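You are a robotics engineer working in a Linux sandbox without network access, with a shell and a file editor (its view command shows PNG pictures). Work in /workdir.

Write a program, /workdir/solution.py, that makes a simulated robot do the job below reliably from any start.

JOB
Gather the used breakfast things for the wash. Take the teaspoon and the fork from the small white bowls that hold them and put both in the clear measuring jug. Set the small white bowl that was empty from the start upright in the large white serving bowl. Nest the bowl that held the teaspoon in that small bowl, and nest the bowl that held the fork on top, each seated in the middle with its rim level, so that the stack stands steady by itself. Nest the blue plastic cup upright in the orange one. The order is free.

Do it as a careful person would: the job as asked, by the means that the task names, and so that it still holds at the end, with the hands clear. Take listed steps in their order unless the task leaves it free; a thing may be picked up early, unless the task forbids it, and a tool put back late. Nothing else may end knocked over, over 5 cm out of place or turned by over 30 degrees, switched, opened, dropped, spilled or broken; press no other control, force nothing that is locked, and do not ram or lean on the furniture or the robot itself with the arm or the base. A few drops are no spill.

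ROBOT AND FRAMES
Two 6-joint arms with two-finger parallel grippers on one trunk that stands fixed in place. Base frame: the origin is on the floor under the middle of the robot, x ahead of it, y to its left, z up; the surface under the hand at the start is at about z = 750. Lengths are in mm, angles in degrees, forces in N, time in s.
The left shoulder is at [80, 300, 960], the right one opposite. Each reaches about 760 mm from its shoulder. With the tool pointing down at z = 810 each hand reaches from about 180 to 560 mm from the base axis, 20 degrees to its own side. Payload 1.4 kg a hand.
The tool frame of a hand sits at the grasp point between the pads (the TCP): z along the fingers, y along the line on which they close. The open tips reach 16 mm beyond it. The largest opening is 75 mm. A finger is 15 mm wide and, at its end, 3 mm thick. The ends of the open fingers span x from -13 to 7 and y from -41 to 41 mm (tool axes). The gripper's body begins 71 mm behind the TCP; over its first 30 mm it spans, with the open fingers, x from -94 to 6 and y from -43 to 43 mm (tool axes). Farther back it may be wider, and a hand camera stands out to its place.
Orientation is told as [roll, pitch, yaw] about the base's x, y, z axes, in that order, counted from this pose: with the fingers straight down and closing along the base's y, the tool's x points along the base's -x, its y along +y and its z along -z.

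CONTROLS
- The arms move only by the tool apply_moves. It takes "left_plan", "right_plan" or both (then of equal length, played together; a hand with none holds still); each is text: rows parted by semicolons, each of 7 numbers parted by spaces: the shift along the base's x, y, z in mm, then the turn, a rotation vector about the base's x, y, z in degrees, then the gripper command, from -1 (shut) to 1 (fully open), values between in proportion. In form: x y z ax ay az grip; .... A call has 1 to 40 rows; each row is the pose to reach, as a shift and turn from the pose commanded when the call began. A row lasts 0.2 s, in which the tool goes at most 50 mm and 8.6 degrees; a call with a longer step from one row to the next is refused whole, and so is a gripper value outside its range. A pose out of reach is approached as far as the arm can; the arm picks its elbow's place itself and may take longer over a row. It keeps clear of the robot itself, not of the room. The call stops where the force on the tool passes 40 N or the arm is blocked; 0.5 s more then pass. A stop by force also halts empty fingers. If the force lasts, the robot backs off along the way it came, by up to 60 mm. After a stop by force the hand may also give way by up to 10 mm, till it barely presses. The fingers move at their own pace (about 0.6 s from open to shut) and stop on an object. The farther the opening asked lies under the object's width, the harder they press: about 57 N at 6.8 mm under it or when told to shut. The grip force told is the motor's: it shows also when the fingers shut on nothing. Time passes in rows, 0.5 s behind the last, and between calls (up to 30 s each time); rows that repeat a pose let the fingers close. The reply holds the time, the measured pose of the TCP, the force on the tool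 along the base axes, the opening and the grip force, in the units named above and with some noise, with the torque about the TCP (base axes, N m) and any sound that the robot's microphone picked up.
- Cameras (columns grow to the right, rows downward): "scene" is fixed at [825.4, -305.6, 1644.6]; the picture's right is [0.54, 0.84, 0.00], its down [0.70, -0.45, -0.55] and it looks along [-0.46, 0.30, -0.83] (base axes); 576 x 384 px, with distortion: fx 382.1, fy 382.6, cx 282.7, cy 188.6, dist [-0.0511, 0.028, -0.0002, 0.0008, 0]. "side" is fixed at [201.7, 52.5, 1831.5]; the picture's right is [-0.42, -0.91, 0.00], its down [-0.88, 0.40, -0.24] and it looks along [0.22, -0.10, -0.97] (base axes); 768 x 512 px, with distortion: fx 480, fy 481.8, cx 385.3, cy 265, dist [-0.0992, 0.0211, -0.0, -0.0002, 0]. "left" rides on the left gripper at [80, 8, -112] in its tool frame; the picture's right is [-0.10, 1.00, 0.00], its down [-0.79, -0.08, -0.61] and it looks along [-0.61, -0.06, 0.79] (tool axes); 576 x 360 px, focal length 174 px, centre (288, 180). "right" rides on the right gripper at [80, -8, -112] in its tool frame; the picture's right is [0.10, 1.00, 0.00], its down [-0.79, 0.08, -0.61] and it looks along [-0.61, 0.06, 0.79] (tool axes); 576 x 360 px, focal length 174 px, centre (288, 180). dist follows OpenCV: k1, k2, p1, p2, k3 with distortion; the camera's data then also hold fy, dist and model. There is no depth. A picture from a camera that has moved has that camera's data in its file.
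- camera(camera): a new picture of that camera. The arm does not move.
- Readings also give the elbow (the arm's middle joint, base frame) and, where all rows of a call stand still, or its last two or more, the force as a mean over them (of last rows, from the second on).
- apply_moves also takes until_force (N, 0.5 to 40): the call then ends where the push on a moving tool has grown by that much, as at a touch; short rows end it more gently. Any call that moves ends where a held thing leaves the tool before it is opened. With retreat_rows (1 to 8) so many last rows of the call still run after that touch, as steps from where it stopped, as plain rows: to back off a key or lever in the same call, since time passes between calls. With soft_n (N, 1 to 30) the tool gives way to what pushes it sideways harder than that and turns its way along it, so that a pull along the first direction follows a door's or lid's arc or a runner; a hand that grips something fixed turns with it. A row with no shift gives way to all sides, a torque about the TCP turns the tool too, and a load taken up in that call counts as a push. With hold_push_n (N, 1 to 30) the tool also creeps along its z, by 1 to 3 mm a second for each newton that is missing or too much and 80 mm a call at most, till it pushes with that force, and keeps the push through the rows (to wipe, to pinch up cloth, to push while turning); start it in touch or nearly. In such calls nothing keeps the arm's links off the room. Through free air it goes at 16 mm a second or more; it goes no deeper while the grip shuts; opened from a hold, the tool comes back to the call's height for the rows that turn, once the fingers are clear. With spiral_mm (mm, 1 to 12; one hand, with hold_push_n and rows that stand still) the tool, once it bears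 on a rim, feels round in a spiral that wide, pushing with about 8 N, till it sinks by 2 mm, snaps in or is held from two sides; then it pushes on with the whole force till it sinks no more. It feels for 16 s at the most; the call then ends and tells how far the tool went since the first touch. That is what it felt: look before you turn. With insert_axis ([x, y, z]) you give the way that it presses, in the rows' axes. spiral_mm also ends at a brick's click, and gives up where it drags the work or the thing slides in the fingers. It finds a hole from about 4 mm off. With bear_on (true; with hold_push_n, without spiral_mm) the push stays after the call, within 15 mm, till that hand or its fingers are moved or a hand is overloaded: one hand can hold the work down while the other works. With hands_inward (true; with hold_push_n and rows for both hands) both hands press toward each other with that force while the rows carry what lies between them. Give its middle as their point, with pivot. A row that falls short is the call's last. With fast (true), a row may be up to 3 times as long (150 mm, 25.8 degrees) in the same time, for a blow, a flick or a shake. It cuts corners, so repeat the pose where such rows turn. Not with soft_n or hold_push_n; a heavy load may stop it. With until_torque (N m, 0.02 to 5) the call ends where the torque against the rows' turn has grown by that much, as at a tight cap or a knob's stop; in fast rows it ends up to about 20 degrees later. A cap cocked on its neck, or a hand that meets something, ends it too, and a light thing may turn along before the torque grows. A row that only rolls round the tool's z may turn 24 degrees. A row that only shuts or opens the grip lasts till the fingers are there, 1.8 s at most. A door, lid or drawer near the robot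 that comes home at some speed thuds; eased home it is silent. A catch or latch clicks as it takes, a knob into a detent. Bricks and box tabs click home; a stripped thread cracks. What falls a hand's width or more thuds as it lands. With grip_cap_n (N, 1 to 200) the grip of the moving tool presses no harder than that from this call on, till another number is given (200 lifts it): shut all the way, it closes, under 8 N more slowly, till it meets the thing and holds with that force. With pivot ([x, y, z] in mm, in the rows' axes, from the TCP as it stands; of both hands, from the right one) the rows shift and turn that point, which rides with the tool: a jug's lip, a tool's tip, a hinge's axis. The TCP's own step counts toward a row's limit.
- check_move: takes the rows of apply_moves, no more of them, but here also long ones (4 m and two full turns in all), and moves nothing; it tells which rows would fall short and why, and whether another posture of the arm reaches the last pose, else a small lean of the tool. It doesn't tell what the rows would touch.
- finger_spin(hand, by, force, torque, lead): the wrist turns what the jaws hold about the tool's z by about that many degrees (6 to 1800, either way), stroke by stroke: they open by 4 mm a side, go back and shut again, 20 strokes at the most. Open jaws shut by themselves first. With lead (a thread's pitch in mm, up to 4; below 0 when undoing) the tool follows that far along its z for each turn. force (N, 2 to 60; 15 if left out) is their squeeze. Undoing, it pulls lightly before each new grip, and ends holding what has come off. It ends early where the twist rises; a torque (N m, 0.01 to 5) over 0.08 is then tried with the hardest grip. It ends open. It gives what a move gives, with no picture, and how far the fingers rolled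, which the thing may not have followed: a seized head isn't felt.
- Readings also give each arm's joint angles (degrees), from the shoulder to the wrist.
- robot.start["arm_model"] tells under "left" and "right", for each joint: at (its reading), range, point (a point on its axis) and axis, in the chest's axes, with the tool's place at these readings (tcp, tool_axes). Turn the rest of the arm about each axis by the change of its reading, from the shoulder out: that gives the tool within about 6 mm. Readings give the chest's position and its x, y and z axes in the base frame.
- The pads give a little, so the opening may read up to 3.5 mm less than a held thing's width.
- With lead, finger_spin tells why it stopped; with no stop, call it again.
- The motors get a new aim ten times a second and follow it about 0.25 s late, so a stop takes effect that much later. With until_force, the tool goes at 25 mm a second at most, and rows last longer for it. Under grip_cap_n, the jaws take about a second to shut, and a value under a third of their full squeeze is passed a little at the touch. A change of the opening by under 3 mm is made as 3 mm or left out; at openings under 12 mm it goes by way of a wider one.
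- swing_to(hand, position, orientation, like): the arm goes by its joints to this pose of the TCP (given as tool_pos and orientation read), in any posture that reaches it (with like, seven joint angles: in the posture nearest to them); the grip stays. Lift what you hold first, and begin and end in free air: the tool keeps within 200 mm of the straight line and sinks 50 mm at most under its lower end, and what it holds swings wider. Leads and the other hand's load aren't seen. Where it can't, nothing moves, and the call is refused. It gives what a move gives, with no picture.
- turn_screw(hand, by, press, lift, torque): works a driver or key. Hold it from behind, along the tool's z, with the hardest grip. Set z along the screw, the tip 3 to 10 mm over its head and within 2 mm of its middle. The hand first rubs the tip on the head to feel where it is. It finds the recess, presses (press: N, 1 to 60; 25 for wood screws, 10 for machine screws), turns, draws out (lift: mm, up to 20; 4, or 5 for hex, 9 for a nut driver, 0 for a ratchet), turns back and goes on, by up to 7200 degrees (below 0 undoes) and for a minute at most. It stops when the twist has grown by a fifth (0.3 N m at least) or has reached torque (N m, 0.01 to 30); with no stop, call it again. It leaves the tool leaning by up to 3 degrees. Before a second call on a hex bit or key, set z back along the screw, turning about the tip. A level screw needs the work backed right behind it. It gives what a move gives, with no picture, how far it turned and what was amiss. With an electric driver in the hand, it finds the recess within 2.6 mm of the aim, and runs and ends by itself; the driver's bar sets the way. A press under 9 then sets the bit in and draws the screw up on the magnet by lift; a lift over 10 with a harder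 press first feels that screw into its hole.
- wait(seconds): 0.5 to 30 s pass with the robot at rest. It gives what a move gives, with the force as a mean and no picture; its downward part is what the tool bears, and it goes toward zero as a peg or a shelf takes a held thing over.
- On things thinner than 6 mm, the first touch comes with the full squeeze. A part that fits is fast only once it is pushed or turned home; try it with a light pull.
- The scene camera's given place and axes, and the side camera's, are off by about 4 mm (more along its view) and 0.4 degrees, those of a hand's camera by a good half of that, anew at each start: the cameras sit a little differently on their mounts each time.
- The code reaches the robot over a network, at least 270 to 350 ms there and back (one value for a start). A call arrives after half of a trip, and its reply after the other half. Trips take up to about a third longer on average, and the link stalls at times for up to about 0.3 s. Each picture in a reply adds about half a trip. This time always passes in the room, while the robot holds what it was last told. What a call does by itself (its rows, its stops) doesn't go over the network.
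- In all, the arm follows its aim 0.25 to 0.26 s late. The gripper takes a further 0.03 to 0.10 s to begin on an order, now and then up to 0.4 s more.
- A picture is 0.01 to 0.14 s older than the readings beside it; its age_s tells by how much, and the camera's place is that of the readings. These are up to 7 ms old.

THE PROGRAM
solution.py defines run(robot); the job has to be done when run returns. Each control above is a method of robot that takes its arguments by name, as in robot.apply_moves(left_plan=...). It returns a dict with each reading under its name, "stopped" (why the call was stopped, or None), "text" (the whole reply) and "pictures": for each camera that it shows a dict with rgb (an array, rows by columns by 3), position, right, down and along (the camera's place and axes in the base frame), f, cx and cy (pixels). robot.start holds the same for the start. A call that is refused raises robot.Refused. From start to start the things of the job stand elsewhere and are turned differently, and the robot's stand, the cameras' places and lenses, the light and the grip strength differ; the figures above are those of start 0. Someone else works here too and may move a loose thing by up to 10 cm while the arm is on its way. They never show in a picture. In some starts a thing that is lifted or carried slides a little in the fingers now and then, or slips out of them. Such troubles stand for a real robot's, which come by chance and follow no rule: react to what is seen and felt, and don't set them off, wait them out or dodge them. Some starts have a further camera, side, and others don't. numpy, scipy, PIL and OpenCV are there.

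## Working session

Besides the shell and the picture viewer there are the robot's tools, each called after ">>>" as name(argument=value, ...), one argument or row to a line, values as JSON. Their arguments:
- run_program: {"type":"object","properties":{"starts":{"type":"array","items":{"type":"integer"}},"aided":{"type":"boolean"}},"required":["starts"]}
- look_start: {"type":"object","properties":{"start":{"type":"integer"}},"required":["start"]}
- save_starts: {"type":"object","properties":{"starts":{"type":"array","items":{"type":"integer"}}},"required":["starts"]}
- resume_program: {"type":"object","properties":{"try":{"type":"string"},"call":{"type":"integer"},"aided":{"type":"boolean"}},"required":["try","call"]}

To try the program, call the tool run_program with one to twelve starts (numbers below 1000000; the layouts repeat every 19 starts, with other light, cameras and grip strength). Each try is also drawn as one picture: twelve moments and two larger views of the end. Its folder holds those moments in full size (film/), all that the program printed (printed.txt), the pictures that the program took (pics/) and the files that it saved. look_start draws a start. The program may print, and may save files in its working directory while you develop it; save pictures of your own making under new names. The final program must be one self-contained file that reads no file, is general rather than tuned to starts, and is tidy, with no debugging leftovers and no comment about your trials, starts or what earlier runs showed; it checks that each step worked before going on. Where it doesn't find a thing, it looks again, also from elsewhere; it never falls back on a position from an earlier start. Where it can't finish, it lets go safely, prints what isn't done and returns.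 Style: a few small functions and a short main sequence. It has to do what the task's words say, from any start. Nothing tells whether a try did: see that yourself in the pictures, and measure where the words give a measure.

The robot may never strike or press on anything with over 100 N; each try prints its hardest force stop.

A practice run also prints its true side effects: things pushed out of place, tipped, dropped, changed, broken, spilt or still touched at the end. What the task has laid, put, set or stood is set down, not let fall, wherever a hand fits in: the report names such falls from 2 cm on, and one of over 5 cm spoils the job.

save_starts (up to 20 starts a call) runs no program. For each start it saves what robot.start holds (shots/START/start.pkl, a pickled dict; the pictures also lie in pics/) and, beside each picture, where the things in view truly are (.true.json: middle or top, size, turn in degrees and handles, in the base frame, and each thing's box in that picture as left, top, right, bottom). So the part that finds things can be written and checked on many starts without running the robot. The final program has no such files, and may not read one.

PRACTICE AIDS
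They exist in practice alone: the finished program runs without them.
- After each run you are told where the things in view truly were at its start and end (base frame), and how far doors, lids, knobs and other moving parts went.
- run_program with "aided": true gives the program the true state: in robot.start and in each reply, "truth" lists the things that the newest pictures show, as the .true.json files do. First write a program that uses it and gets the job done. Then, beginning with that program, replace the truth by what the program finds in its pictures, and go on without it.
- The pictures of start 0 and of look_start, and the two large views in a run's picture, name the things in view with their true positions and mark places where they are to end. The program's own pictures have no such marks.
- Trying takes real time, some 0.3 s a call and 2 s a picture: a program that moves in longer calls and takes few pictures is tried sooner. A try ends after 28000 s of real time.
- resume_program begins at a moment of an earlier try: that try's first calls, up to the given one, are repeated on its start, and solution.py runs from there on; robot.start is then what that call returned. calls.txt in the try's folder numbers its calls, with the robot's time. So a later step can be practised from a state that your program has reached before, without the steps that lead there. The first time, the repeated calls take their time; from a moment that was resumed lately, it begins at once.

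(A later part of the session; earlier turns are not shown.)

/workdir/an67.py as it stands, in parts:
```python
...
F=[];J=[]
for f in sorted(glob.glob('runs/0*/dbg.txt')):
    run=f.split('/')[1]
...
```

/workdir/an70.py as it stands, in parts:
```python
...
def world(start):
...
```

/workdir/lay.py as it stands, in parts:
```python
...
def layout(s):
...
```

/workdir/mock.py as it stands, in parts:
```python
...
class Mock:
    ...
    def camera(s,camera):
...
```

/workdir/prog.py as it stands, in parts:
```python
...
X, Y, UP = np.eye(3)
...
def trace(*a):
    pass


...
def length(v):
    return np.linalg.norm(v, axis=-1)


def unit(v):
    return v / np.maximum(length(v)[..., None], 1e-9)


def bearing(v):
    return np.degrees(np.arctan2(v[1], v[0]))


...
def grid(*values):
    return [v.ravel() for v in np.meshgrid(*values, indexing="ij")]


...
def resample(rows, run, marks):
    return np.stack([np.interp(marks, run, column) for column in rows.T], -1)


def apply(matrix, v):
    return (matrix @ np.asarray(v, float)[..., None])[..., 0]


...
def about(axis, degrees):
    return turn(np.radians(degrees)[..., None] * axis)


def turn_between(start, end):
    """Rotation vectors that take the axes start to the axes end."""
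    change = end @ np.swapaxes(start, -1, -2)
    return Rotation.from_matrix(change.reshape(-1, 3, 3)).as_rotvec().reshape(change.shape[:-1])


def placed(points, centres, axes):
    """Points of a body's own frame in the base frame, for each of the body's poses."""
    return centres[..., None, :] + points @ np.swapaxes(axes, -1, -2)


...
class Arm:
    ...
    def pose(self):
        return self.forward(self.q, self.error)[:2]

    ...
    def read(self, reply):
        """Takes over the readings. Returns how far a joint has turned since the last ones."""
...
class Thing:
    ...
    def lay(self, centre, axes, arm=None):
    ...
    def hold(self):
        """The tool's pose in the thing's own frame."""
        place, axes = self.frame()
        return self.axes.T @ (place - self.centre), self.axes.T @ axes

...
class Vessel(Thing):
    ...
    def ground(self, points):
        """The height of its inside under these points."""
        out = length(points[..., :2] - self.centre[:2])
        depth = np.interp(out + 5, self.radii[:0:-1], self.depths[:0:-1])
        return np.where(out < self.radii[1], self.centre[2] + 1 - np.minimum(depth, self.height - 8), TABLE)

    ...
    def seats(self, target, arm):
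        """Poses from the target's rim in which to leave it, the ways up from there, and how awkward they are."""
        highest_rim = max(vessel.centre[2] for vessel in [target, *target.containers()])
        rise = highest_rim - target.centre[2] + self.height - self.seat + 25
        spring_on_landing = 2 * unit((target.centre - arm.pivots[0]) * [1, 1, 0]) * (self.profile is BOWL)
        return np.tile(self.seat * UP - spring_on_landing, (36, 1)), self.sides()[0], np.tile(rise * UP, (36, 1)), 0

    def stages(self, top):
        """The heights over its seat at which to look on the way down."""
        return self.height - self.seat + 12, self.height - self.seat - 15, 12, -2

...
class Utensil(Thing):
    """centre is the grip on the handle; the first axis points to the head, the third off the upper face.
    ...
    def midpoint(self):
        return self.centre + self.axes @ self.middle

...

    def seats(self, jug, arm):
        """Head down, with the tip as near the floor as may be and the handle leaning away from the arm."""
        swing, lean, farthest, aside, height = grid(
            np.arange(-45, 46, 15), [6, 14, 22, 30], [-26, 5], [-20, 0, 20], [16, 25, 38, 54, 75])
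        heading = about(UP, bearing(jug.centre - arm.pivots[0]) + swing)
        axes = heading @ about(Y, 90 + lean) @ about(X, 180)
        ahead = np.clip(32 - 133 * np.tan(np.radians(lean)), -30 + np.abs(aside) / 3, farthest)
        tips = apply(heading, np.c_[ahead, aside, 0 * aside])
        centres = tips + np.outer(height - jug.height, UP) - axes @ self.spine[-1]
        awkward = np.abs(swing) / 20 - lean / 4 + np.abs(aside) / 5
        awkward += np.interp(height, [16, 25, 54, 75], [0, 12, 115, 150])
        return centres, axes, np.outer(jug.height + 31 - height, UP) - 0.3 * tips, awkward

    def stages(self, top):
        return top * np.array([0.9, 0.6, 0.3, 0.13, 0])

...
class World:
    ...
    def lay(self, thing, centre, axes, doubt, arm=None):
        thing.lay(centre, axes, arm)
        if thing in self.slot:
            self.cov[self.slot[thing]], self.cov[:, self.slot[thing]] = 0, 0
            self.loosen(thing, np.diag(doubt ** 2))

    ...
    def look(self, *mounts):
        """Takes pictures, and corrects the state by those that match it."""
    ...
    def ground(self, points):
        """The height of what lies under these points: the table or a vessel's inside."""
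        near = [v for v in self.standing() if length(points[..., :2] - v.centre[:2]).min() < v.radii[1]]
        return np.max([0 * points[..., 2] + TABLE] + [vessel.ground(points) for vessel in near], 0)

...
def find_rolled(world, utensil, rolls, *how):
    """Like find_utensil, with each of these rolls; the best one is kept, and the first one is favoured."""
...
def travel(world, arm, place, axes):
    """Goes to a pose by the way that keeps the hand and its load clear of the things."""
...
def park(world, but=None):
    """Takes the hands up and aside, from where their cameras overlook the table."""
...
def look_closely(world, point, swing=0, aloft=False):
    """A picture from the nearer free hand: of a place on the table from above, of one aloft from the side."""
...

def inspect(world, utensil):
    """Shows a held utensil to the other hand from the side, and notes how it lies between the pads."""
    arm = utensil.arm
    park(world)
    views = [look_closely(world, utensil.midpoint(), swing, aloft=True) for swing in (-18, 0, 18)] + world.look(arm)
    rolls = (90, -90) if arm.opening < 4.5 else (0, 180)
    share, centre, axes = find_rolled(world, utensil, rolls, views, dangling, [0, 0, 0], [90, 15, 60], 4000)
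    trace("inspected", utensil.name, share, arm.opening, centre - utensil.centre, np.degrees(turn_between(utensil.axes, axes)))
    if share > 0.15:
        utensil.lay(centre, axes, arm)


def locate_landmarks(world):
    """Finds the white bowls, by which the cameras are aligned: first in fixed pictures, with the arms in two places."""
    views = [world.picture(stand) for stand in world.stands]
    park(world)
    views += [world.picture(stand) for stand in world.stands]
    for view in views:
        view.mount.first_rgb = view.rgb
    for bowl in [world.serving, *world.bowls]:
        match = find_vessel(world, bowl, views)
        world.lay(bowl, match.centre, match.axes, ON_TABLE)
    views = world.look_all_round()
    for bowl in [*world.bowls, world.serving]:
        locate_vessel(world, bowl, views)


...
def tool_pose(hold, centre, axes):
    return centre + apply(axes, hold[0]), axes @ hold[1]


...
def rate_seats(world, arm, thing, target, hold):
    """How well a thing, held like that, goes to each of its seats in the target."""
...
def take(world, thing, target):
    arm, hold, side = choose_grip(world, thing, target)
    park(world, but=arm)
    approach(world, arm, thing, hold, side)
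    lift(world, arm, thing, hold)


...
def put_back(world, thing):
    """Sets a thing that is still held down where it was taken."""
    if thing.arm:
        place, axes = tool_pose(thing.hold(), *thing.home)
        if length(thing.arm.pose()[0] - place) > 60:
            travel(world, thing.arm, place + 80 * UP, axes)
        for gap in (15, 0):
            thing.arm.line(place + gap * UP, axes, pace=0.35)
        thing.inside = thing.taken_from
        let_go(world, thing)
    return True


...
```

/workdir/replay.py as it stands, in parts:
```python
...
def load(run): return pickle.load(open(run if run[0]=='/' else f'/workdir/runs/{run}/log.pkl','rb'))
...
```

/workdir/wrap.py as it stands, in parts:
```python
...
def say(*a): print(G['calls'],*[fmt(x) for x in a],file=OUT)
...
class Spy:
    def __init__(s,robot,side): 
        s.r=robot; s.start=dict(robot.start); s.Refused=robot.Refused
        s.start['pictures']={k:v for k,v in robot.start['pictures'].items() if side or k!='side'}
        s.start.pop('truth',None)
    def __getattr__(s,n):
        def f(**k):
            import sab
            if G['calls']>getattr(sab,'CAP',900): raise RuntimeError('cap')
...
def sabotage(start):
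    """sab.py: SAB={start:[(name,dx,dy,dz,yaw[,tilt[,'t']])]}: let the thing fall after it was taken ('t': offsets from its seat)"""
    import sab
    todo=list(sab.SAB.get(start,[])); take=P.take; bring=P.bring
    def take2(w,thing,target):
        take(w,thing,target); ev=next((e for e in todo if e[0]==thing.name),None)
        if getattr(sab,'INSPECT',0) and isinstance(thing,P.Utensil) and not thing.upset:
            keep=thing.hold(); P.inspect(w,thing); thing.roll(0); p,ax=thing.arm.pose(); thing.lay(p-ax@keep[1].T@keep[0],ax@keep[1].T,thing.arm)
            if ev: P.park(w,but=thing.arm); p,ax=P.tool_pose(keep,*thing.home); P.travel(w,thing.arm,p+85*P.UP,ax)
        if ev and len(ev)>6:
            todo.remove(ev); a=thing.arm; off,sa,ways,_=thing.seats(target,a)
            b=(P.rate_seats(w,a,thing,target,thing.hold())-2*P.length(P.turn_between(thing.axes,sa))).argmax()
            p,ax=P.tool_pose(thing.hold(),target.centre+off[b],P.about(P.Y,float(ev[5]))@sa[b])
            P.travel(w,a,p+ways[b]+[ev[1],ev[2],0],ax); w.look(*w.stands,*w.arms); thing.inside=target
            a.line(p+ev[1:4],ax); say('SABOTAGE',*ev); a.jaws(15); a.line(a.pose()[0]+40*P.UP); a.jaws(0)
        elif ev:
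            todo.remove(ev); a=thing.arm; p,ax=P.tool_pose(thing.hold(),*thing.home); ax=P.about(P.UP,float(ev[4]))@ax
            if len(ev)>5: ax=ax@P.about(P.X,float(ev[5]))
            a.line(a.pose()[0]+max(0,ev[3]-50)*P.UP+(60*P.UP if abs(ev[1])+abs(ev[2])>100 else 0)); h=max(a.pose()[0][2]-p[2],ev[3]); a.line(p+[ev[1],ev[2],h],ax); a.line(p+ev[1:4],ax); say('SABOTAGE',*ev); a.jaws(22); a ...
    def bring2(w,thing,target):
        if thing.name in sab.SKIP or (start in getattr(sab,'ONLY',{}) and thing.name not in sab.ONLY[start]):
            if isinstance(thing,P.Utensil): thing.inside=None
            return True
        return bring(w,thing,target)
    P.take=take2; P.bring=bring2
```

```bash
cd /workdir; ls runs/047_start164 runs/047_start164/film | head -40; cat runs/047_start164/printed.txt; sed -n 1,215p runs/047_start164/calls.txt | cut -c1-110 | awk 'NR>55 && NR<135'
```

```text
runs/047_start164:
calls.txt
film
film.png
pics
printed.txt
solution.py

runs/047_start164/film:
00_0s.png
01_108s.png
02_289s.png
03_556s.png
04_645s.png
05_726s.png
06_808s.png
07_836s.png
08_895s.png
09_955s.png
10_996s.png
11_1054s.png
Not done: the fork into the jug.
56 124.9 s apply_moves
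57 125.3 s camera
58 128.4 s apply_moves
59 129.5 s apply_moves
60 129.9 s camera
61 133.4 s apply_moves
62 134.5 s apply_moves
63 134.9 s camera
64 138.3 s apply_moves
65 139.4 s apply_moves
66 139.8 s camera
67 143.8 s apply_moves
68 145.8 s apply_moves
69 147.5 s apply_moves
70 148.7 s apply_moves
71 150.3 s apply_moves
72 151.4 s apply_moves
73 155.6 s apply_moves
74 156.7 s apply_moves
75 157.1 s camera
76 157.6 s camera
77 158.2 s camera
78 158.7 s camera
79 163.3 s apply_moves
80 164.4 s apply_moves
81 164.8 s camera
82 167.7 s apply_moves
83 168.8 s apply_moves
84 169.2 s camera
85 195.4 s apply_moves
86 196.6 s apply_moves
87 197.0 s camera
88 200.0 s apply_moves
89 201.1 s apply_moves
90 201.5 s camera
91 213.5 s apply_moves
92 214.6 s apply_moves
93 215.0 s camera
94 218.4 s apply_moves
95 219.5 s apply_moves
96 219.8 s camera
97 223.2 s apply_moves
98 224.3 s apply_moves
99 224.7 s camera
100 228.5 s apply_moves
101 229.7 s apply_moves
102 230.1 s camera
103 234.1 s apply_moves
104 236.0 s apply_moves
105 237.1 s apply_moves
106 238.8 s apply_moves
107 239.9 s apply_moves
108 243.5 s apply_moves
109 244.6 s apply_moves
110 249.9 s apply_moves
111 251.0 s apply_moves
112 251.4 s camera
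113 253.9 s apply_moves
114 255.1 s apply_moves
115 255.4 s camera
116 258.0 s apply_moves
117 259.1 s apply_moves
118 259.5 s camera
119 260.2 s camera
120 265.7 s apply_moves
121 271.3 s apply_moves
122 272.4 s apply_moves
123 272.7 s camera
124 273.3 s camera
125 273.9 s camera
126 274.5 s camera
127 281.3 s apply_moves
128 282.4 s apply_moves
129 282.8 s camera
130 285.3 s apply_moves
131 286.4 s apply_moves
132 286.8 s camera
133 289.4 s apply_moves
134 290.5 s apply_moves
```

```bash
cd /workdir && cat an71.py; cat an74.py; cat mont.py; cat lay.py; ls runs/049_start164; cat runs/049_start164/printed.txt | cut -c1-400 | head -30
```

```text
import sys
exec(open('an70.py').read().split('for start in map')[0])
def carry(w,b,t):
    arm,hold,side=P.choose_grip(w,b,t); sc=log[-1][2]; lean=log[-1][4]; p,ax=P.tool_pose(hold,b.centre,b.axes@side); sd=P.bearing(p-b.centre); x0=b.centre[0]
    arm.q=arm.aim=arm.solve(p+85*P.UP,ax,arm.error,arm.zero)[0]; arm.opening=4; p,ax=arm.pose()
    w.lay(b,p-ax@hold[1].T@hold[0],ax@hold[1].T,P.ANYHOW,arm)
    off,sa,way=P.choose_seat(w,b,t); g=P.tool_pose(b.hold(),t.centre+off+way,sa); got=[]
    arm.follow=lambda post,pace=1:got.append(post)
    P.travel(w,arm,*g); tr=log[-1]; pl,axs=arm.forward(got[0])[:2]; cen=pl-P.apply(axs@hold[1].T,hold[0])
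    gaps=w.gaps(P.placed((b.surface(24)-p)@ax,pl,axs)).min(0)
    s=f"{arm.name[0]} {sd:4.0f}>{P.bearing(g[0]-t.centre):4.0f} sc{sc:4.0f} L{np.degrees(np.arcsin(abs(hold[1][1,2]))):.0f} {tr[1][[0,2]].astype(int)} gap{tr[2]:3.0f}/{gaps[2:-2].min():3.0f} m{tr[3]:.0f} dx{cen[:,0].min()-x0:4.0f} z{cen[:,2].max()-750-b.height:4.0f}"
    w.lay(b,t.centre+b.seat*P.UP,np.eye(3),P.ANYHOW); b.inside=t; return s
for start in map(int,sys.argv[2:]):
    w=world(start)
    for u,h in zip(w.cutlery,(200,215)):
        c,a=P.leaning(w,u,np.array([[*(w.jug.centre[:2]+[-20,-15]),h,0,0]],float)); u.lay(c[0],a[0]); u.inside=w.jug
    print(start,' | '.join(carry(w,b,t) for b,t in zip(w.bowls,[w.serving,*w.bowls[:2],w.orange])),flush=True)
import replay as R, prog as P, numpy as np
from prog import *
L=R.load('042_start127'); it=[i for i in L['items'] if i['call']<=97][-1]; w,vs=R.world(L,it); u=w.cutlery[0]; print(it['call'],u.centre,u.axes[:,0],w.jug.centre)
(sides,sa),opts=u.sides(),[]
for *hold,awk in zip(*u.grips()):
    places,axes=tool_pose(hold,u.centre,u.axes@sides)
    for arm in w.arms:
        sc=rate(w,arm,u,places,axes,80*way_out(axes),26)-sa; k=sc.argmax()
        opts.append((sc.max()-awk,arm.name,hold[0],np.degrees(np.arcsin(hold[1][0,2])),k,arm.slack(places[k],axes[k]),w.gaps(placed(hand_skin(26),places[k],axes[k]),u)))
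for o in sorted(opts,key=lambda o:-o[0])[:8]: print(*[np.round(x,0) if not isinstance(x,str) else x for x in o])
import sys,cv2,numpy as np
def mont(ims,cols,out,labels=None,size=None):
    ims=[cv2.imread(i) if isinstance(i,str) else i for i in ims]
    h,w=ims[0].shape[:2]
    if size: w,h=size
    ims=[cv2.resize(i,(w,h),interpolation=cv2.INTER_AREA if i.shape[1]>w else cv2.INTER_CUBIC).copy() for i in ims]
    for k,i in enumerate(ims): cv2.putText(i,str(labels[k] if labels else k),(4,18),0,0.6,(0,255,255),2)
    while len(ims)%cols: ims.append(np.zeros_like(ims[0]))
    cv2.imwrite(out,np.vstack([np.hstack(ims[r:r+cols]) for r in range(0,len(ims),cols)]))
if __name__=='__main__':
    import os
    fs=sys.argv[3:]; mont(fs,int(sys.argv[2]),sys.argv[1],[os.path.basename(f)[:-4] for f in fs])
import json,glob,pickle,numpy as np
def layout(s):
    T={}
    for f in glob.glob(f'/workdir/shots/{s}/pics/*.true.json'):
        for t in json.load(open(f))['things']:
            if 'centre' in t: T[(t['name'],tuple(t['centre']))]=t
    T=list(T.values()); o={}
    b=sorted([t['centre'][:2] for t in T if t['name']=='cereal bowl'],key=lambda c:c[1])
    o['fork bowl'],o['spoon bowl'],o['empty bowl']=map(np.array,b)
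    g=lambda n:[t for t in T if t['name']==n]
    o['serving']=np.array(g('serving bowl')[0]['centre'][:2]); j=g('measuring jug')[0]; y=np.radians(j['yaw'])
    o['jug']=np.array(j['centre'][:2])-15*np.array([np.cos(y),np.sin(y)]); o['jug yaw']=j['yaw']
    o['cups']=[np.array(t['centre'][:2]) for t in g('plastic cup')]
    return o
calls.txt
film
film.png
pics
printed.txt
solution.py
time: 265.7
left_tool_pos: [155.2, -220.2, 1146.1]
left_orientation: [-1.9, -60.2, -53.3]
left_ft_force: [2.3, -5.5, 3.7]
left_torque: [0.06, -0.05, -0.08]
left_opening: 74.9
left_grasp_force: 0.1
left_joint angles: [86.4, 24.7, 0.0, 53.6, 45.4, 116.5, 17.7]
left_elbow: [68.0, 170.1, 1200.0]
right_tool_pos: [299.3, -336.8, 1077.9]
right_orientation: [0.0, -24.9, 27.0]
right_ft_force: [-3.2, 0.5, -4.1]
right_torque: [0.02, -0.05, 0.05]
right_opening: 2.2
right_grasp_force: 54.6
right_joint angles: [-13.3, -12.7, 0.0, 93.2, 80.0, 74.2, -37.6]
right_elbow: [23.0, -290.9, 1218.0]
right hand out of reach, approached as far as the arm can: row 2 (row 2: the arm would meet the other arm; short by 16.0 mm and 3.0 degrees)
right joints allow a turn about the tool's z of: [0.0, -80.0]
chest position: [0.1, -0.0, 959.9]
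chest axes: [[1.0, 0.0, 0.0], [0.0, 1.0, 0.0], [0.0, 0.0, 1.0]]
[{'name': 'fork', 'centre': [286.0, -345.0, 1037.0], 'size': [195.0, 25.0, 22.0], 'yaw': -166.0, 'tilt': 95, 'foot_top_z': [940.0, 1134.0], 'handles': [[293.0, -339.0, 1063.0]]}]
[{'name': 'fork', 'centre': [286.0, -345.0, 1037.0], 'size': [195.0, 25.0, 22.0], 'yaw': -166.0, 'tilt': 95, 'foot_top_z': [940.0, 1134.0], 'handles': [[293.0, -339.0, 1063.0]]}]
```

```bash
cd /workdir && cat an70.py; python3 - <<'E'
import lay,numpy as np
np.set_printoptions(precision=0,suppress=True,linewidth=200)
for s in range(19):
    o=lay.layout(s); print(s,*[f"{k[:5]}{np.array(v).astype(int).tolist()}" for k,v in o.items() if k!='jug yaw'])
E
```

```text
# chosen take sides for the bowls in every layout
import sys,pickle,glob,json,numpy as np,importlib.util,time
spec=importlib.util.spec_from_file_location('P',sys.argv[1]); P=importlib.util.module_from_spec(spec); spec.loader.exec_module(P)
class R: pass
def world(start):
    r=R(); r.start=pickle.load(open(f'shots/{start}/start.pkl','rb')); w=P.World(r); T={}
    for f in glob.glob(f'shots/{start}/pics/*.true.json'):
        d=json.load(open(f))
        for t in (d if isinstance(d,list) else d.get('things',[])):
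            if 'centre' in t: T[(t['name'],tuple(t['centre']))]=t
    get=lambda n:sorted([np.array(c,float) for m,c in T if m==n and c[2]>770],key=lambda c:-c[1])
    for v,c in list(zip(w.bowls,get('cereal bowl')))+list(zip([w.serving],get('serving bowl')))+list(zip([w.jug],get('measuring jug')))+list(zip([w.orange,w.blue],get('plastic cup'))):
        w.lay(v,np.r_[c[:2],750+v.height],np.eye(3),P.ON_TABLE)
    for b,s in zip(w.bowls,(-24,25,25)): b.seat=s
    return w
log=[]
P.trace=lambda *a:log.append(a)
for start in map(int,sys.argv[2:]):
    w=world(start); out=[]
    if any(b.lost for b in w.bowls): print(start,'missing'); continue
    for b,t in zip(w.bowls,[w.serving,*w.bowls]):
        arm,hold,side=P.choose_grip(w,b,t); p,ax=P.tool_pose(hold,b.centre,b.axes@side)
        free=P.rate(w,arm,b,p[None],ax[None],80*P.way_out(ax[None]),b.open_to_take)[0]
        out.append(f"{b.centre[:2].astype(int)} {arm.name[0]} side {P.bearing(p-b.centre):4.0f} lean {log[-1][4]:3.0f} take {free:4.0f} sc {log[-1][2]:4.0f} sl {arm.slack(p[None],ax[None])[0]:3.0f}")
        w.lay(b,t.centre+b.seat*P.UP,np.eye(3),P.ANYHOW); b.inside=t
    print(start,' | '.join(out),flush=True)
0 fork [350, -180] spoon[330, 30] empty[330, 240] servi[550, 250] jug[510, -30] cups[[485, -213], [586, -235]]
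1 fork [500, -180] spoon[480, 30] empty[480, 240] servi[700, 250] jug[666, -93] cups[[737, -335], [709, -233]]
2 fork [400, -180] spoon[380, 30] empty[380, 240] servi[600, 250] jug[579, -73] cups[[591, -304], [645, -205]]
3 fork [400, -180] spoon[380, 30] empty[380, 240] servi[600, 250] jug[560, -30] cups[[538, -295], [661, -255]]
4 fork [400, -180] spoon[380, 30] empty[380, 240] servi[600, 250] jug[560, -30] cups[[567, -257], [670, -180]]
5 fork [450, -130] spoon[430, 80] empty[430, 290] servi[650, 300] jug[627, -39] cups[[581, -238], [706, -166]]
6 fork [400, -280] spoon[380, -70] empty[380, 140] servi[600, 150] jug[560, -130] cups[[637, -448], [670, -280]]
7 fork [400, -130] spoon[380, 80] empty[380, 290] servi[600, 300] jug[560, 20] cups[[541, -255], [657, -161]]
8 fork [350, -280] spoon[330, -70] empty[330, 140] servi[550, 150] jug[503, -177] cups[[485, -414], [607, -338]]
9 fork [450, -130] spoon[430, 80] empty[430, 290] servi[650, 300] jug[590, 35] cups[[570, -291], [711, -192]]
10 fork [400, -280] spoon[380, -70] empty[380, 140] servi[600, 150] jug[552, -118] cups[[538, -326], [670, -280]]
11 fork [450, -230] spoon[430, -20] empty[430, 190] servi[650, 200] jug[610, -80] cups[[570, -454], [641, -236]]
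12 fork [450, -230] spoon[430, -20] empty[430, 190] servi[650, 200] jug[656, -113] cups[[583, -243], [711, -272]]
13 fork [350, -280] spoon[330, -70] empty[330, 140] servi[550, 150] jug[491, -108] cups[[581, -390], [498, -270]]
14 fork [450, -230] spoon[430, -20] empty[430, 190] servi[650, 200] jug[604, -72] cups[[622, -251], [719, -242]]
15 fork [450, -130] spoon[430, 80] empty[430, 290] servi[650, 300] jug[581, 39] cups[[655, -310], [656, -207]]
16 fork [450, -130] spoon[430, 80] empty[430, 290] servi[650, 300] jug[610, 20] cups[[702, -280], [690, -132]]
17 fork [450, -230] spoon[430, -20] empty[430, 190] servi[650, 200] jug[629, -110] cups[[620, -382], [713, -256]]
18 fork [450, -130] spoon[430, 80] empty[430, 290] servi[650, 300] jug[610, 20] cups[[609, -140], [671, -248]]
```

View /workdir/runs/047_start164/film.png

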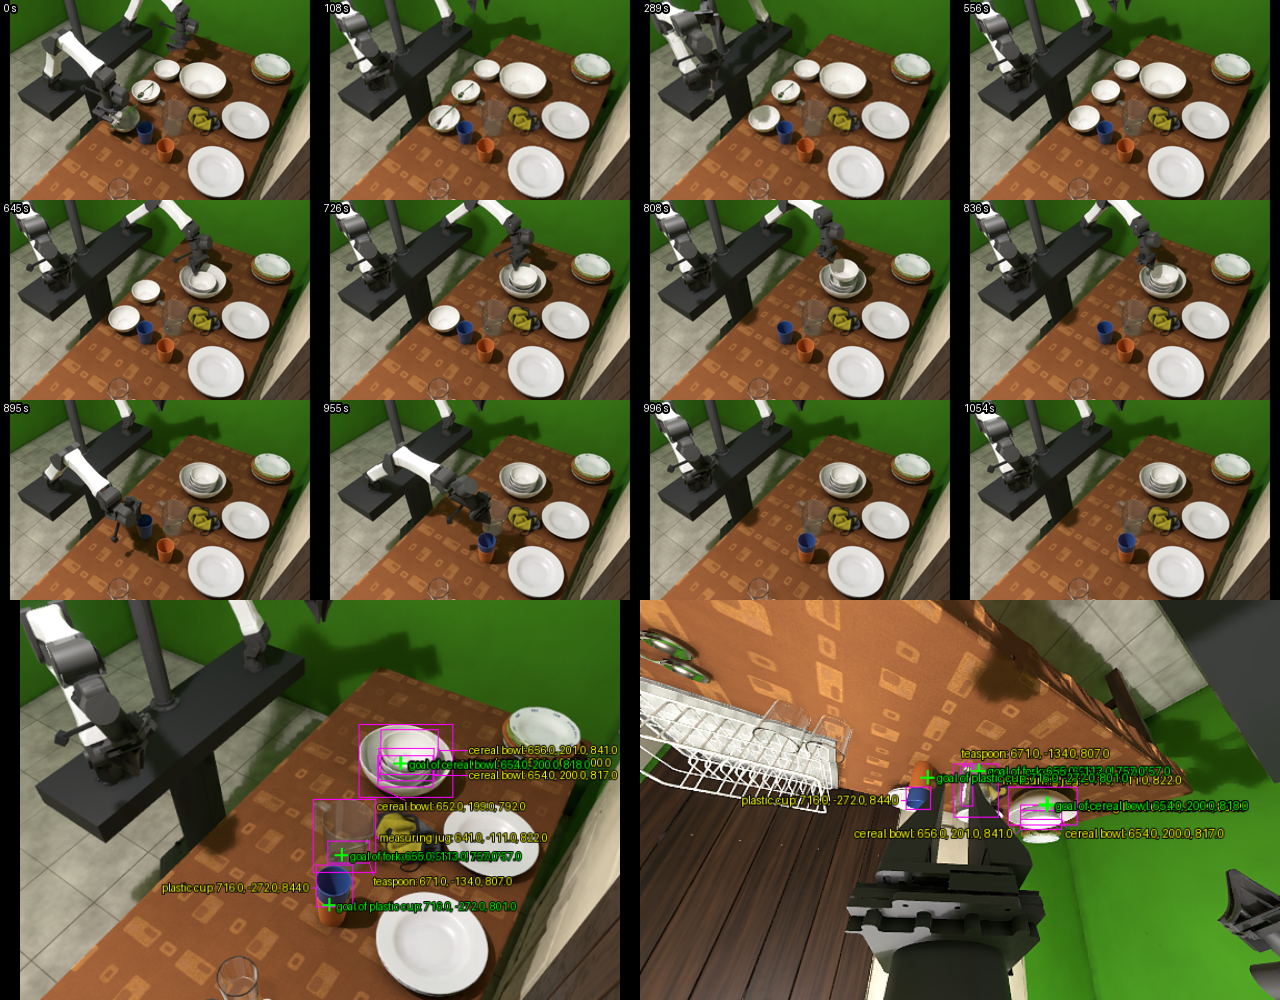

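```bash
cd /workdir && python3 - <<'E'
s=open('prog.py').read()
old=s[s.index('    def seats(self, jug, arm):'):s.index('    def stages(self, top):\n        return top')]
new='''    def seats(self, jug, arm):
        """Head down, with the tip as near the floor as may be and the handle leaning away from the arm if it can."""
        swing, lean, farthest, aside, height = grid(
            np.arange(-45, 46, 15), [-24, -12, 6, 14, 22, 30], [-26, 5], [-20, 0, 20], [16, 25, 38, 54, 75])
        heading, slant = about(UP, bearing(jug.centre - arm.pivots[0]) + swing), 133 * np.tan(np.radians(lean))
        axes = heading @ about(Y, 90 + lean) @ about(X, 180)
        ahead = np.maximum(np.clip(32 - slant, -30 + np.abs(aside) / 3, farthest), -32 - slant)
        tips = apply(heading, np.c_[ahead, aside, 0 * aside])
        centres = tips + np.outer(height - jug.height, UP) - axes @ self.spine[-1]
        awkward = np.abs(swing) / 20 - lean / 4 + np.abs(aside) / 5 + 40 * (lean < 0)
        awkward += np.interp(height, [16, 25, 54, 75], [0, 12, 115, 150])
        return centres, axes, np.outer(jug.height + 31 - height, UP) - 0.3 * tips, awkward

'''
s=s.replace(old,new)
s=s.replace('''        if length(thing.arm.pose()[0] - place) > 60:
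            travel(''','''        if length(thing.arm.pose()[0] - place) > 60:
            park(world, but=thing.arm)
            travel(''')
open('prog.py','w').write(s)
E
cat > an75.py <<'E'
import sys
exec(open('an70.py').read().split('for start in map')[0])
import lay
for start in map(int,sys.argv[2:]):
    w=world(start); o=lay.layout(start); w.lay(w.jug,np.r_[o['jug'],895],np.eye(3),P.ON_TABLE); out=[]
    for u,arm in ((w.cutlery[1],w.arms[1]),(w.cutlery[0],w.arms[1]),(w.cutlery[0],w.arms[0])):
        out.append('|')
        for angle in (-30,0,45,62,90,115):
            ax=P.about(P.Y,float(-angle))@P.about(P.UP,180.)@P.TOOL_DOWN
            sc=P.rate_seats(w,arm,u,w.jug,(-5*ax[:,2],ax)); off,sa,ways,_=u.seats(w.jug,arm); k=sc.argmax()
            head=sa[k][:,0]; away=-head[:2]@P.unit((w.jug.centre-arm.pivots[0])[:2])
            out.append(f"{sc.max():5.0f}{'-' if away<0 else ' '}")
    print(f"{start:2d}",o['jug'].astype(int),*out,flush=True)
E
(time python3 an75.py prog_v17.py 0 1 5 8 11 12 15 17) 2>&1 | head -12 & (python3 an75.py prog.py 0 1 5 8 11 12 15 17 > /tmp/new75.txt); wait; cat /tmp/new75.txt; nproc
```

```text
 0 [510 -30] |  -381    -26      7   -434   -607   -745  |  -339    -31     12   -398   -574   -715  |  -365    -31    -17   -451   -629   -757 
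 1 [666 -93] |  -349    -28   -476   -616   -794   -921  |  -343    -43   -443   -583   -765   -892  |  -343   -122   -586   -723   -902  -1027 
 5 [627 -39] |  -349    -26   -449   -589   -767   -894  |  -358    -33   -416   -556   -737   -865  |  -350    -40   -477   -617   -798   -925 
 8 [ 503 -177] |  -354    -28     18    -35   -529   -680  |  -366    -36     20      5   -498   -648  |  -346    -38   -462   -602   -783   -911 
11 [610 -80] |  -342    -26   -399   -539   -716   -843  |  -340    -31   -365   -506   -686   -813  |  -347    -68   -490   -630   -811   -938 
12 [ 656 -113] |  -346    -22   -452   -592   -770   -897  |  -355    -30   -419   -559   -740   -867  |  -347   -117   -591   -728   -907  -1033 
15 [581  39] |  -352    -26   -446   -586   -764   -891  |  -344    -31   -413   -553   -734   -862  |  -346    -30   -351   -491   -670   -797 
17 [ 629 -110] |  -345    -22   -411   -552   -729   -856  |  -347    -31   -378   -518   -699   -826  |  -341    -86   -548   -687   -867   -993 

real	0m23.832s
user	0m23.108s
sys	0m0.312s
 0 [510 -30] |  -381    -26      7    -27-  -415-  -587- |  -339    -31     12    -35-  -391-  -563- |  -365    -31    -17    -39-  -444-  -617-
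 1 [666 -93] |  -349    -28    -39-   -71-  -595-  -773- |  -343    -43    -51-   -65-  -575-  -753- |  -343   -122   -135-  -488-  -713-  -890-
 5 [627 -39] |  -349    -26    -31-   -44-  -569-  -746- |  -358    -33    -50-   -54-  -548-  -725- |  -350    -40    -75-  -102-  -609-  -786-
 8 [ 503 -177] |  -354    -28     18    -27-   -37-  -518- |  -366    -36     20      5    -33-  -491- |  -346    -38    -59-   -87-  -594-  -772-
11 [610 -80] |  -342    -26    -31-   -36-  -519-  -695- |  -340    -31    -50-   -54-  -498-  -674- |  -347    -68    -89-  -392-  -622-  -799-
12 [ 656 -113] |  -346    -22    -31-   -46-  -571-  -748- |  -355    -30    -50-   -54-  -551-  -728- |  -347   -117   -140-  -494-  -719-  -896-
15 [581  39] |  -352    -26    -31-   -43-  -566-  -743- |  -344    -31    -50-   -54-  -546-  -722- |  -346    -30    -50-   -54-  -483-  -659-
17 [ 629 -110] |  -345    -22    -31-   -36-  -532-  -708- |  -347    -31    -50-   -54-  -511-  -687- |  -341    -86   -109-  -450-  -678-  -855-
2
```

```bash
cd /workdir && grep -H "inspected" runs/*/dbg.txt | sed 's/  */ /g; s/runs\///; s/\/dbg.txt//' | cut -c1-140; echo; grep -h " swing " runs/03[5-9]*/dbg.txt runs/04*/dbg.txt | awk '{print $NF}' | sort -n | tr '\n' ' '; echo; grep -H " seat " runs/04*/dbg.txt | awk '$NF<-100' | head
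```

```text
041_start120:84 inspected fork 0.29 8.5 [-2.8 -1.3 0.7] [7. 5.8 9.5]
041_start120:151 inspected fork 0.25 8.5 [-4.4 -2. -0.2] [ 6. -5.6 2.2]
041_start120:241 inspected teaspoon 0.28 7.8 [0.6 0.3 0.7] [ 5. -6.6 -1.4]
041_start120:306 inspected teaspoon 0.25 7.8 [0.3 0.1 0.6] [4.4 2.4 0.6]
041_start121:78 inspected fork 0.23 8.5 [-10.9 -5.1 1.5] [8.1 6.9 8.9]
041_start121:138 inspected fork 0.27 8.1 [-1.9 -0.9 1.4] [-0.2 -0.4 -1.8]
041_start121:222 inspected teaspoon 0.42 7.8 [ 1.3 -0.4 4.7] [-7.3 1.9 -7. ]
041_start121:287 inspected teaspoon 0.38 6.3 [-0.2 0.1 1. ] [-4.8 1.4 -5.9]
041_start122:77 inspected fork 0.22 8.4 [0.1 0.1 2.5] [-0.2 2. 0.9]
041_start122:141 inspected fork 0.11 8.2 [0.8 0.4 1.9] [ 7.1 -12.5 4.4]
041_start122:221 inspected teaspoon 0.21 6.5 [0.3 0.1 2. ] [ 9.5 -2.9 8.4]
041_start123:86 inspected fork 0.23 8.8 [-6.6 -3.1 -0.5] [7.8 3.3 4.8]
041_start123:147 inspected fork 0.29 8.0 [1.1 0.6 3.7] [ 4.3 -2.1 4.7]
041_start123:237 inspected teaspoon 0.37 8.0 [ 1.5 -0.7 1.8] [-6.5 5.3 -8.4]
041_start123:301 inspected teaspoon 0.34 5.6 [-0.5 0.2 -2.8] [-9.5 10.1 -1.5]
041_start124:77 inspected fork 0.17 8.4 [-11.3 -5.1 3.2] [4.7 6.2 4.8]
041_start124:141 inspected fork 0.15 8.4 [1.4 0.7 8.4] [ 20.9 -32. 4.2]
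041_start124:315 inspected teaspoon 0.20 2.4 [3.4 1.6 3.4] [-21. -0.5 -14.7]
041_start124:382 inspected teaspoon 0.23 6.6 [-1.1 -0.5 2.4] [-2.3 -0. -2.2]
041_start125:80 inspected fork 0.22 8.5 [-10.5 -5.1 -1.1] [-0.3 4.7 2.8]
041_start125:140 inspected fork 0.22 8.3 [-5.7 -2.6 0.6] [0.1 6.3 4.1]
041_start125:224 inspected teaspoon 0.25 7.5 [ 3.8 1.8 -0.4] [ 8.1 -0.2 7.6]
042_start122:142 inspected teaspoon 0.13 6.7 [ 0.3 0.2 -0.9] [-3.4 1.1 -1.9]
042_start124:125 inspected fork 0.17 7.8 [-3. -1.3 7. ] [ 1.6 -1.1 0.8]
042_start125:174 inspected teaspoon 0.27 6.0 [-2.4 1.3 2.3] [-0.3 3.5 -1.6]
042_start126:144 inspected fork 0.20 7.6 [-8.5 -3.9 10.3] [ 1.5 -10.8 -2.8]

0.38 0.44 1.13 1.17 1.26 1.41 1.72 2.4 4.5 4.7 5.4 5.8 6.1 6.3 6.3 6.3 6.4 6.7 11.9 
runs/041_start123/dbg.txt:301 seat 584 -202.1
runs/042_start122/dbg.txt:142 seat 828 -130.0
runs/042_start125/dbg.txt:174 seat 219 -161.3
```

```bash
cd /workdir && ls runs/047_start164/pics | sed -n 20,60p | tr '\n' ' '; cat runs/049_start164/solution.py; ls shots | sort -n | tail -5
```

```text
011_side.png 012_left.json 012_left.png 013_right.json 013_right.png 014_scene.json 014_scene.png 015_side.json 015_side.png 016_left.json 016_left.png 017_right.json 017_right.png 021_right.json 021_right.png 025_right.json 025_right.png 029_right.json 029_right.png 036_left.json 036_left.png 039_left.json 039_left.png 046_right.json 046_right.png 050_right.json 050_right.png 054_right.json 054_right.png 058_right.json 058_right.png 062_scene.json 062_scene.png 063_side.json 063_side.png 064_left.json 064_left.png 065_right.json 065_right.png 070_right.json 070_right.png import pickle
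def run(robot):
    print(robot.start['text'][:1800])
    for c in ('scene','side'):
        r=robot.camera(camera=c)
        print([t for t in r.get('truth',[]) if t['name']=='fork'])
34
35
36
37
38
```

```bash
cd /workdir && python3 - <<'E'
s=open('prog.py').read()
old=s[s.index('def inspect(world, utensil):'):s.index('def locate_landmarks')]
new='''def inspect(world, utensil):
    """Shows a held utensil to the other hand from the side, and notes how it lies between the pads."""
    arm, hand_at_home = utensil.arm, tool_pose(utensil.hold(), *utensil.home)[1]
    park(world)
    views = [look_closely(world, utensil.midpoint(), swing, aloft=True) for swing in (-18, 0, 18)] + world.look(arm)
    rolls = (90, -90) if arm.opening < 4.5 else (0, 180)
    share, centre, axes = find_rolled(world, utensil, rolls, views, dangling, [0, 0, 0], [90, 15, 60], 4000)
    trace("inspected", utensil.name, share, arm.opening, centre - utensil.centre, np.degrees(turn_between(utensil.axes, axes)))
    if share > 0.15:
        utensil.lay(centre, axes, arm)
        utensil.home = touching_down(world, utensil, hand_at_home @ utensil.hold()[1].T)


def touching_down(world, utensil, axes):
    """The pose with these axes in which a utensil just touches the place where it was taken."""
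    centre = utensil.home[0] + (utensil.home[1] - axes) @ utensil.middle
    spine = placed(utensil.spine, centre, axes)
    return centre + (world.ground(spine) + 2 - spine[:, 2]).max() * UP, axes


'''
s=s.replace(old,new)
open('prog.py','w').write(s)

w=open('wrap.py').read()
w=w.replace("""        s.start.pop('truth',None)
""","""        s.start.pop('truth',None)
""").replace("""        s.r=robot; s.start=dict(robot.start); s.Refused=robot.Refused
        s.start['pictures']={k:v for k,v in robot.start['pictures'].items() if side or k!='side'}
""","""        s.r=robot; s.start=dict(robot.start); s.Refused=robot.Refused
        if 'arm_model' not in s.start or 'scene' not in s.start.get('pictures',{}):
            s.start.setdefault('arm_model',pickle.load(open('/workdir/shots/164/start.pkl','rb'))['arm_model']); G['resumed']=1
            s.start['pictures']={c:robot.camera(camera=c)['pictures'][c] for c in('scene','side')}
        s.start['pictures']={k:v for k,v in s.start['pictures'].items() if side or k!='side'}
""")
w=w.replace("""    todo=list(sab.SAB.get(start,[])); take=P.take; bring=P.bring
""","""    todo=list(sab.SAB.get(start,[])); take=P.take; bring=P.bring
    if start in getattr(sab,'ANGLE',{}):
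        def grips(u):
            angle, along = P.grid(sab.ANGLE[start], [0, 8, 18, 32]); axes = P.about(P.Y, -angle) @ P.about(P.UP, 180) @ P.TOOL_DOWN
            return P.resample(u.spine, u.spine[:, 0], along) - 5 * axes[..., 2], axes, along / 3
        P.Utensil.grips=grips
    noseat=list(getattr(sab,'NOSEAT',{}).get(start,[])); rs=P.rate_seats; cs=P.choose_seat
    def cs2(w,thing,target):
        if thing.name in noseat:
            noseat.remove(thing.name); say('SABOTAGE no seat'); P.rate_seats=lambda *a:rs(*a)-1000
        try: return cs(w,thing,target)
        finally: P.rate_seats=rs
    P.choose_seat=cs2
""").replace("""        take(w,thing,target); ev=next(""","""        take(w,thing,target)
        if thing.name in noseat or (G.get('resumed') and thing.name=='fork'): thing.upset=True
        ev=next(""")
open('wrap.py','w').write(w)
E
cat > sab.py <<'E'
SKIP=[]
SAB={}
ONLY={164:['fork'],169:['fork','teaspoon'],172:['fork']}
ANGLE={169:[48]}
NOSEAT={172:['fork']}
CAP=260
E
python3 build.py && python3 build.py dev; cat mock.py | head -60
```

```text
1398 lines, longest 120
# crude offline stand-in for the robot: kinematics, painted vessels, no physics. Only to exercise code paths.
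import numpy as np,cv2,pickle,importlib.util,json,sys,os
from scipy.spatial.transform import Rotation as Ro
spec=importlib.util.spec_from_file_location('Q','/workdir/prog_v2.py'); Q=importlib.util.module_from_spec(spec); spec.loader.exec_module(Q)
class Refused(Exception): pass
class Mock:
    Refused=Refused
    def __init__(s,start,events=None):
        s.start=pickle.load(open(f'/workdir/shots/{start}/start.pkl','rb')); s.events=events or (lambda m,kind,arm:None); s.calls=0
        s.arms={n:Q.Arm(s,n) for n in('left','right')}; s.pose={n:list(a.forward(a.q)[:2]) for n,a in s.arms.items()}
        s.cmd=dict(s.pose); s.open={n:75. for n in s.arms}; s.held={n:None for n in s.arms}; s.mount={}
        for n in s.arms:
            v=Q.View(n,s.start['pictures'][n]); p,ax=s.pose[n]; s.mount[n]=(ax.T@(v.place-p),ax.T@v.axes)
        import glob
        T={}
        for f in glob.glob(f'/workdir/shots/{start}/pics/*.true.json'):
            d=json.load(open(f)); 
            for t in (d if isinstance(d,list) else d.get('things',[])):
                if 'centre' in t: T[(t['name'],tuple(t['centre']))]=t
        s.things=[]; tops=[k[1] for k in T if k[0]=='plastic beaker']; cups=[k[1] for k in T if k[0]=='plastic cup']
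        for (n,c),t in T.items():
            c=np.array(c,float); th=None
            if n=='cereal bowl' and c[2]>770: th=Q.Vessel('bowl','white',Q.BOWL)
            if n=='serving bowl': th=Q.Vessel('serving','white',Q.SERVING_BOWL)
            if n=='measuring jug': th=Q.Vessel('jug','clear',Q.JUG)
            if n=='plastic cup': th=Q.Vessel('cup','blue' if c[1]==min(x[1] for x in cups) else 'orange',Q.CUP)
            if th: th.centre=np.r_[c[:2],750+th.height]; s.things.append(th)
            if n in('teaspoon','fork'):
                th=Q.Utensil(n,Q.FORK if n=='fork' else Q.TEASPOON); th.axes=Q.about(Q.UP,-90.); th.centre=np.r_[c[0],c[1]+45,823 if n=='fork' else 809]; s.things.append(th)
        for n in s.start['pictures']: s.start['pictures'][n]=s.camera(n)['pictures'][n]
    def reply(s,stopped=None):
        r=dict(stopped=stopped,text='',pictures={},time=s.calls)
        for n,a in s.arms.items():
            p,ax=s.pose[n]; a.q=a.solve(p,ax,np.zeros(9),a.q)[0]
            r[n+'_tool_pos']=list(p); r[n+'_orientation']=list(Ro.from_matrix(ax@Q.TOOL_DOWN).as_euler('xyz',degrees=True))
            r[n+'_joint angles']=list(np.insert(np.degrees(a.q),2,0)); r[n+'_opening']=s.open[n]; r[n+'_ft_force']=[0,0,0]
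        return r
    def rest(s,th):
        if isinstance(th,Q.Vessel):
            under=[v for v in s.things if v is not th and isinstance(v,Q.Vessel) and Q.length((v.centre-th.centre)[:2])<(60 if v.name=='serving' else 15)]
            top=max(under,key=lambda v:v.centre[2]+40*(v.name!='serving'),default=None)
            th.centre=np.r_[th.centre[:2],750+th.height if top is None else top.centre[2]+(-24 if top.name=='serving' else 44 if th.name=='cup' else 25)]; th.axes=np.eye(3)
        elif not any(v.name=='jug' and Q.length((v.centre-th.centre)[:2])<60 for v in s.things):
            th.axes=Q.about(Q.UP,np.degrees(np.arctan2(th.axes[1,0],th.axes[0,0]))); th.centre=np.r_[th.centre[:2],756]
    def wait(s,seconds): return s.reply()
    def apply_moves(s,**k):
        s.calls+=1; n=[x for x in k if x.endswith('_plan')][0][:-5]; rows=np.array([r.split() for r in k[n+'_plan'].split(';')],float)
        d=np.diff(np.vstack([0*rows[0],rows]),axis=0)
        if len(rows)>40 or Q.length(d[:,:3]).max()>50 or Q.length(d[:,3:6]).max()>8.6 or abs(rows[:,6]).max()>1: raise Refused('bad rows')
        a=s.arms[n]; p0,ax0=s.cmd[n]; play=np.radians([0.25, 0.8, 0.45, 0.33, 0.38, 0.32])
        for r in rows:
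            s.cmd[n]=[p0+r[:3],Q.turn(np.radians(r[3:6]))@ax0]; qc=a.solve(*s.cmd[n],np.zeros(9),a.q)[0]; a.q=np.clip(a.q,qc-play,qc+play)
        p,ax=s.pose[n]=list(a.forward(a.q)[:2]); want=(rows[-1,6]+1)*37.5; th=s.held[n]
        if th: th.axes=ax@th.hold[1].T; th.centre=p-th.axes@th.hold[0]
        if want<1 and s.open[n]>10:
            near=lambda t:Q.length((t.surface()[:72] if isinstance(t,Q.Vessel) else t.surface())-p-8*ax[:,2]).min()
            th=min(s.things,key=near); s.open[n]=0
            if near(th)<22: s.held[n]=th; th.hold=(th.axes.T@(p-th.centre),th.axes.T@ax); s.open[n]=4. if isinstance(th,Q.Vessel) else 8.
        elif want>=1:
            if th: s.held[n]=None; s.rest(th)
```

>>> save_starts(
  starts=[164],
)

```text
shots/164: start.pkl, pics/000_scene.true.json, pics/000_right.true.json, pics/000_left.true.json, pics/000_side.true.json
```

>>> resume_program(
  try="047_start164",
  call=74,
  aided=true,
)

```text
start 164: the program ran to its end; ended at 454 s after 163 calls; force stops 0; side effects: none; picture: runs/051_start164/film.png
truly, at the start (base frame, mm): teaspoon middle [430.0, -21.0, 814.0], turned -90.0 degrees; measuring jug middle [642.0, -111.0, 822.0], turned 171.0 degrees; fork middle [450.0, -230.0, 828.0], turned -90.0 degrees; cereal bowl middle [430.0, 190.0, 784.0], turned -90.0 degrees; serving bowl middle [650.0, 200.0, 800.0], turned -90.0 degrees; cereal bowl middle [430.0, -20.0, 784.0], turned -90.0 degrees; cereal bowl top [430.0, 190.0, 758.0], turned -90.0 degrees; cereal bowl middle [450.0, -230.0, 784.0], turned -90.0 degrees; bowl top [430.0, -20.0, 758.0], turned -90.0 degrees; plastic cup middle [583.0, -243.0, 800.0], turned -15.0 degrees; plastic beaker top [711.0, -272.0,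 754.0], turned 96.0 degrees; plastic cup middle [711.0, -272.0, 800.0], turned 96.0 degrees; tumbler middle [660.0, -525.0, 796.0], turned -90.0 degrees; tumbler middle [672.0, -618.0, 796.0], turned -90.0 degrees
truly, at the end (base frame, mm): teaspoon middle [430.0, -21.0, 814.0], turned -90.0 degrees; measuring jug middle [642.0, -111.0, 822.0], turned 171.0 degrees; fork middle [619.0, -122.0, 846.0], turned 13.0 degrees; cereal bowl middle [430.0, 190.0, 784.0], turned -90.0 degrees; serving bowl middle [650.0, 200.0, 800.0], turned -90.0 degrees; cereal bowl middle [430.0, -20.0, 784.0], turned -90.0 degrees; cereal bowl top [430.0, 190.0, 758.0], turned -90.0 degrees; cereal bowl middle [452.0, -228.0, 784.0], turned -88.0 degrees; bowl top [430.0, -20.0, 758.0], turned -90.0 degrees; plastic cup middle [583.0, -243.0, 800.0], turned -15.0 degrees; plastic beaker top [711.0, -272.0, 754.0], turned 96.0 degrees
calls 161 BAD 0 stops 0 | 64  fork is not where it was
```

>>> run_program(
  starts=[169,172],
  aided=true,
)

```text
start 169: the program ran to its end; ended at 197 s after 145 calls; force stops 0; side effects: none; picture: runs/052_start169/film.png
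truly, at the start (base frame, mm): teaspoon middle [430.0, -21.0, 814.0], turned -90.0 degrees; measuring jug middle [644.0, -113.0, 822.0], turned -10.0 degrees; fork middle [450.0, -230.0, 828.0], turned -90.0 degrees; cereal bowl middle [430.0, 190.0, 784.0], turned -90.0 degrees; serving bowl middle [650.0, 200.0, 800.0], turned -90.0 degrees; cereal bowl middle [430.0, -20.0, 784.0], turned -90.0 degrees; cereal bowl top [430.0, 190.0, 758.0], turned -90.0 degrees; cereal bowl middle [450.0, -230.0, 784.0], turned -90.0 degrees; bowl top [430.0, -20.0, 758.0], turned -90.0 degrees; plastic cup middle [620.0, -382.0, 800.0], turned 42.0 degrees; plastic beaker top [713.0, -256.0, 754.0], turned 170.0 degrees; plastic cup middle [713.0, -256.0, 800.0], turned 170.0 degrees; tumbler middle [660.0, -525.0, 796.0], turned -90.0 degrees; tumbler middle [672.0, -618.0, 796.0], turned -90.0 degrees
truly, at the end (base frame, mm): teaspoon middle [430.0, -21.0, 814.0], turned -90.0 degrees; measuring jug middle [644.0, -113.0, 822.0], turned -10.0 degrees; fork middle [450.0, -230.0, 828.0], turned -90.0 degrees; cereal bowl middle [430.0, 190.0, 784.0], turned -90.0 degrees; serving bowl middle [650.0, 200.0, 800.0], turned -90.0 degrees; cereal bowl middle [430.0, -20.0, 784.0], turned -90.0 degrees; cereal bowl top [430.0, 190.0, 758.0], turned -90.0 degrees; cereal bowl middle [450.0, -230.0, 784.0], turned -90.0 degrees; bowl top [430.0, -20.0, 758.0], turned -90.0 degrees; plastic cup middle [620.0, -382.0, 800.0], turned 42.0 degrees; plastic beaker top [713.0, -256.0, 754.0], turned 170.0 degrees
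Not done: the fork into the jug.
Not done: the teaspoon into the jug.
Not done: the teaspoon's bowl into the empty bowl.
Not done: the fork's bowl into the teaspoon's bowl.
calls 145 BAD 0 stops 0 | 53  fork is out of reach 57  fork is out of reach 61  fork is out of reach 65  fork is out of reach 69  fork is out of reach 73  fork is out of reach 77  teaspoon is out of reach 81  teaspoon is out of reach 85  teaspoon is out of reach 89  teaspoon is out of

start 172: the program ran to its end; ended at 397 s after 203 calls; force stops 0; side effects: none; picture: runs/052_start172/film.png
truly, at the start (base frame, mm): teaspoon middle [480.0, 29.0, 814.0], turned -90.0 degrees; measuring jug middle [681.0, -96.0, 822.0], turned -8.0 degrees; fork middle [500.0, -180.0, 828.0], turned -90.0 degrees; cereal bowl middle [480.0, 240.0, 784.0], turned -90.0 degrees; serving bowl middle [700.0, 250.0, 800.0], turned -90.0 degrees; cereal bowl middle [480.0, 30.0, 784.0], turned -90.0 degrees; cereal bowl top [480.0, 240.0, 758.0], turned -90.0 degrees; cereal bowl middle [500.0, -180.0, 784.0], turned -90.0 degrees; bowl top [480.0, 30.0, 758.0], turned -90.0 degrees; plastic cup middle [737.0, -335.0, 800.0], turned 75.0 degrees; plastic beaker top [709.0, -233.0, 754.0], turned 94.0 degrees; plastic cup middle [709.0, -233.0, 800.0], turned 94.0 degrees; tumbler middle [710.0, -475.0, 796.0], turned -90.0 degrees; tumbler middle [722.0, -568.0, 796.0], turned -90.0 degrees
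truly, at the end (base frame, mm): teaspoon middle [480.0, 29.0, 814.0], turned -90.0 degrees; measuring jug middle [682.0, -96.0, 822.0], turned -7.0 degrees; fork middle [688.0, -78.0, 842.0], turned -155.0 degrees; cereal bowl middle [480.0, 240.0, 784.0], turned -90.0 degrees; serving bowl middle [700.0, 250.0, 800.0], turned -90.0 degrees; cereal bowl middle [480.0, 30.0, 784.0], turned -90.0 degrees; cereal bowl top [480.0, 240.0, 758.0], turned -90.0 degrees; cereal bowl middle [501.0, -179.0, 784.0], turned -87.0 degrees; bowl top [480.0, 30.0, 758.0], turned -90.0 degrees; plastic cup middle [737.0, -335.0, 800.0], turned 75.0 degrees; plastic beaker top [709.0, -233.0, 754.0], turned 94.0 degrees
calls 203 BAD 0 stops 0 | 97  jug is out of reach
```

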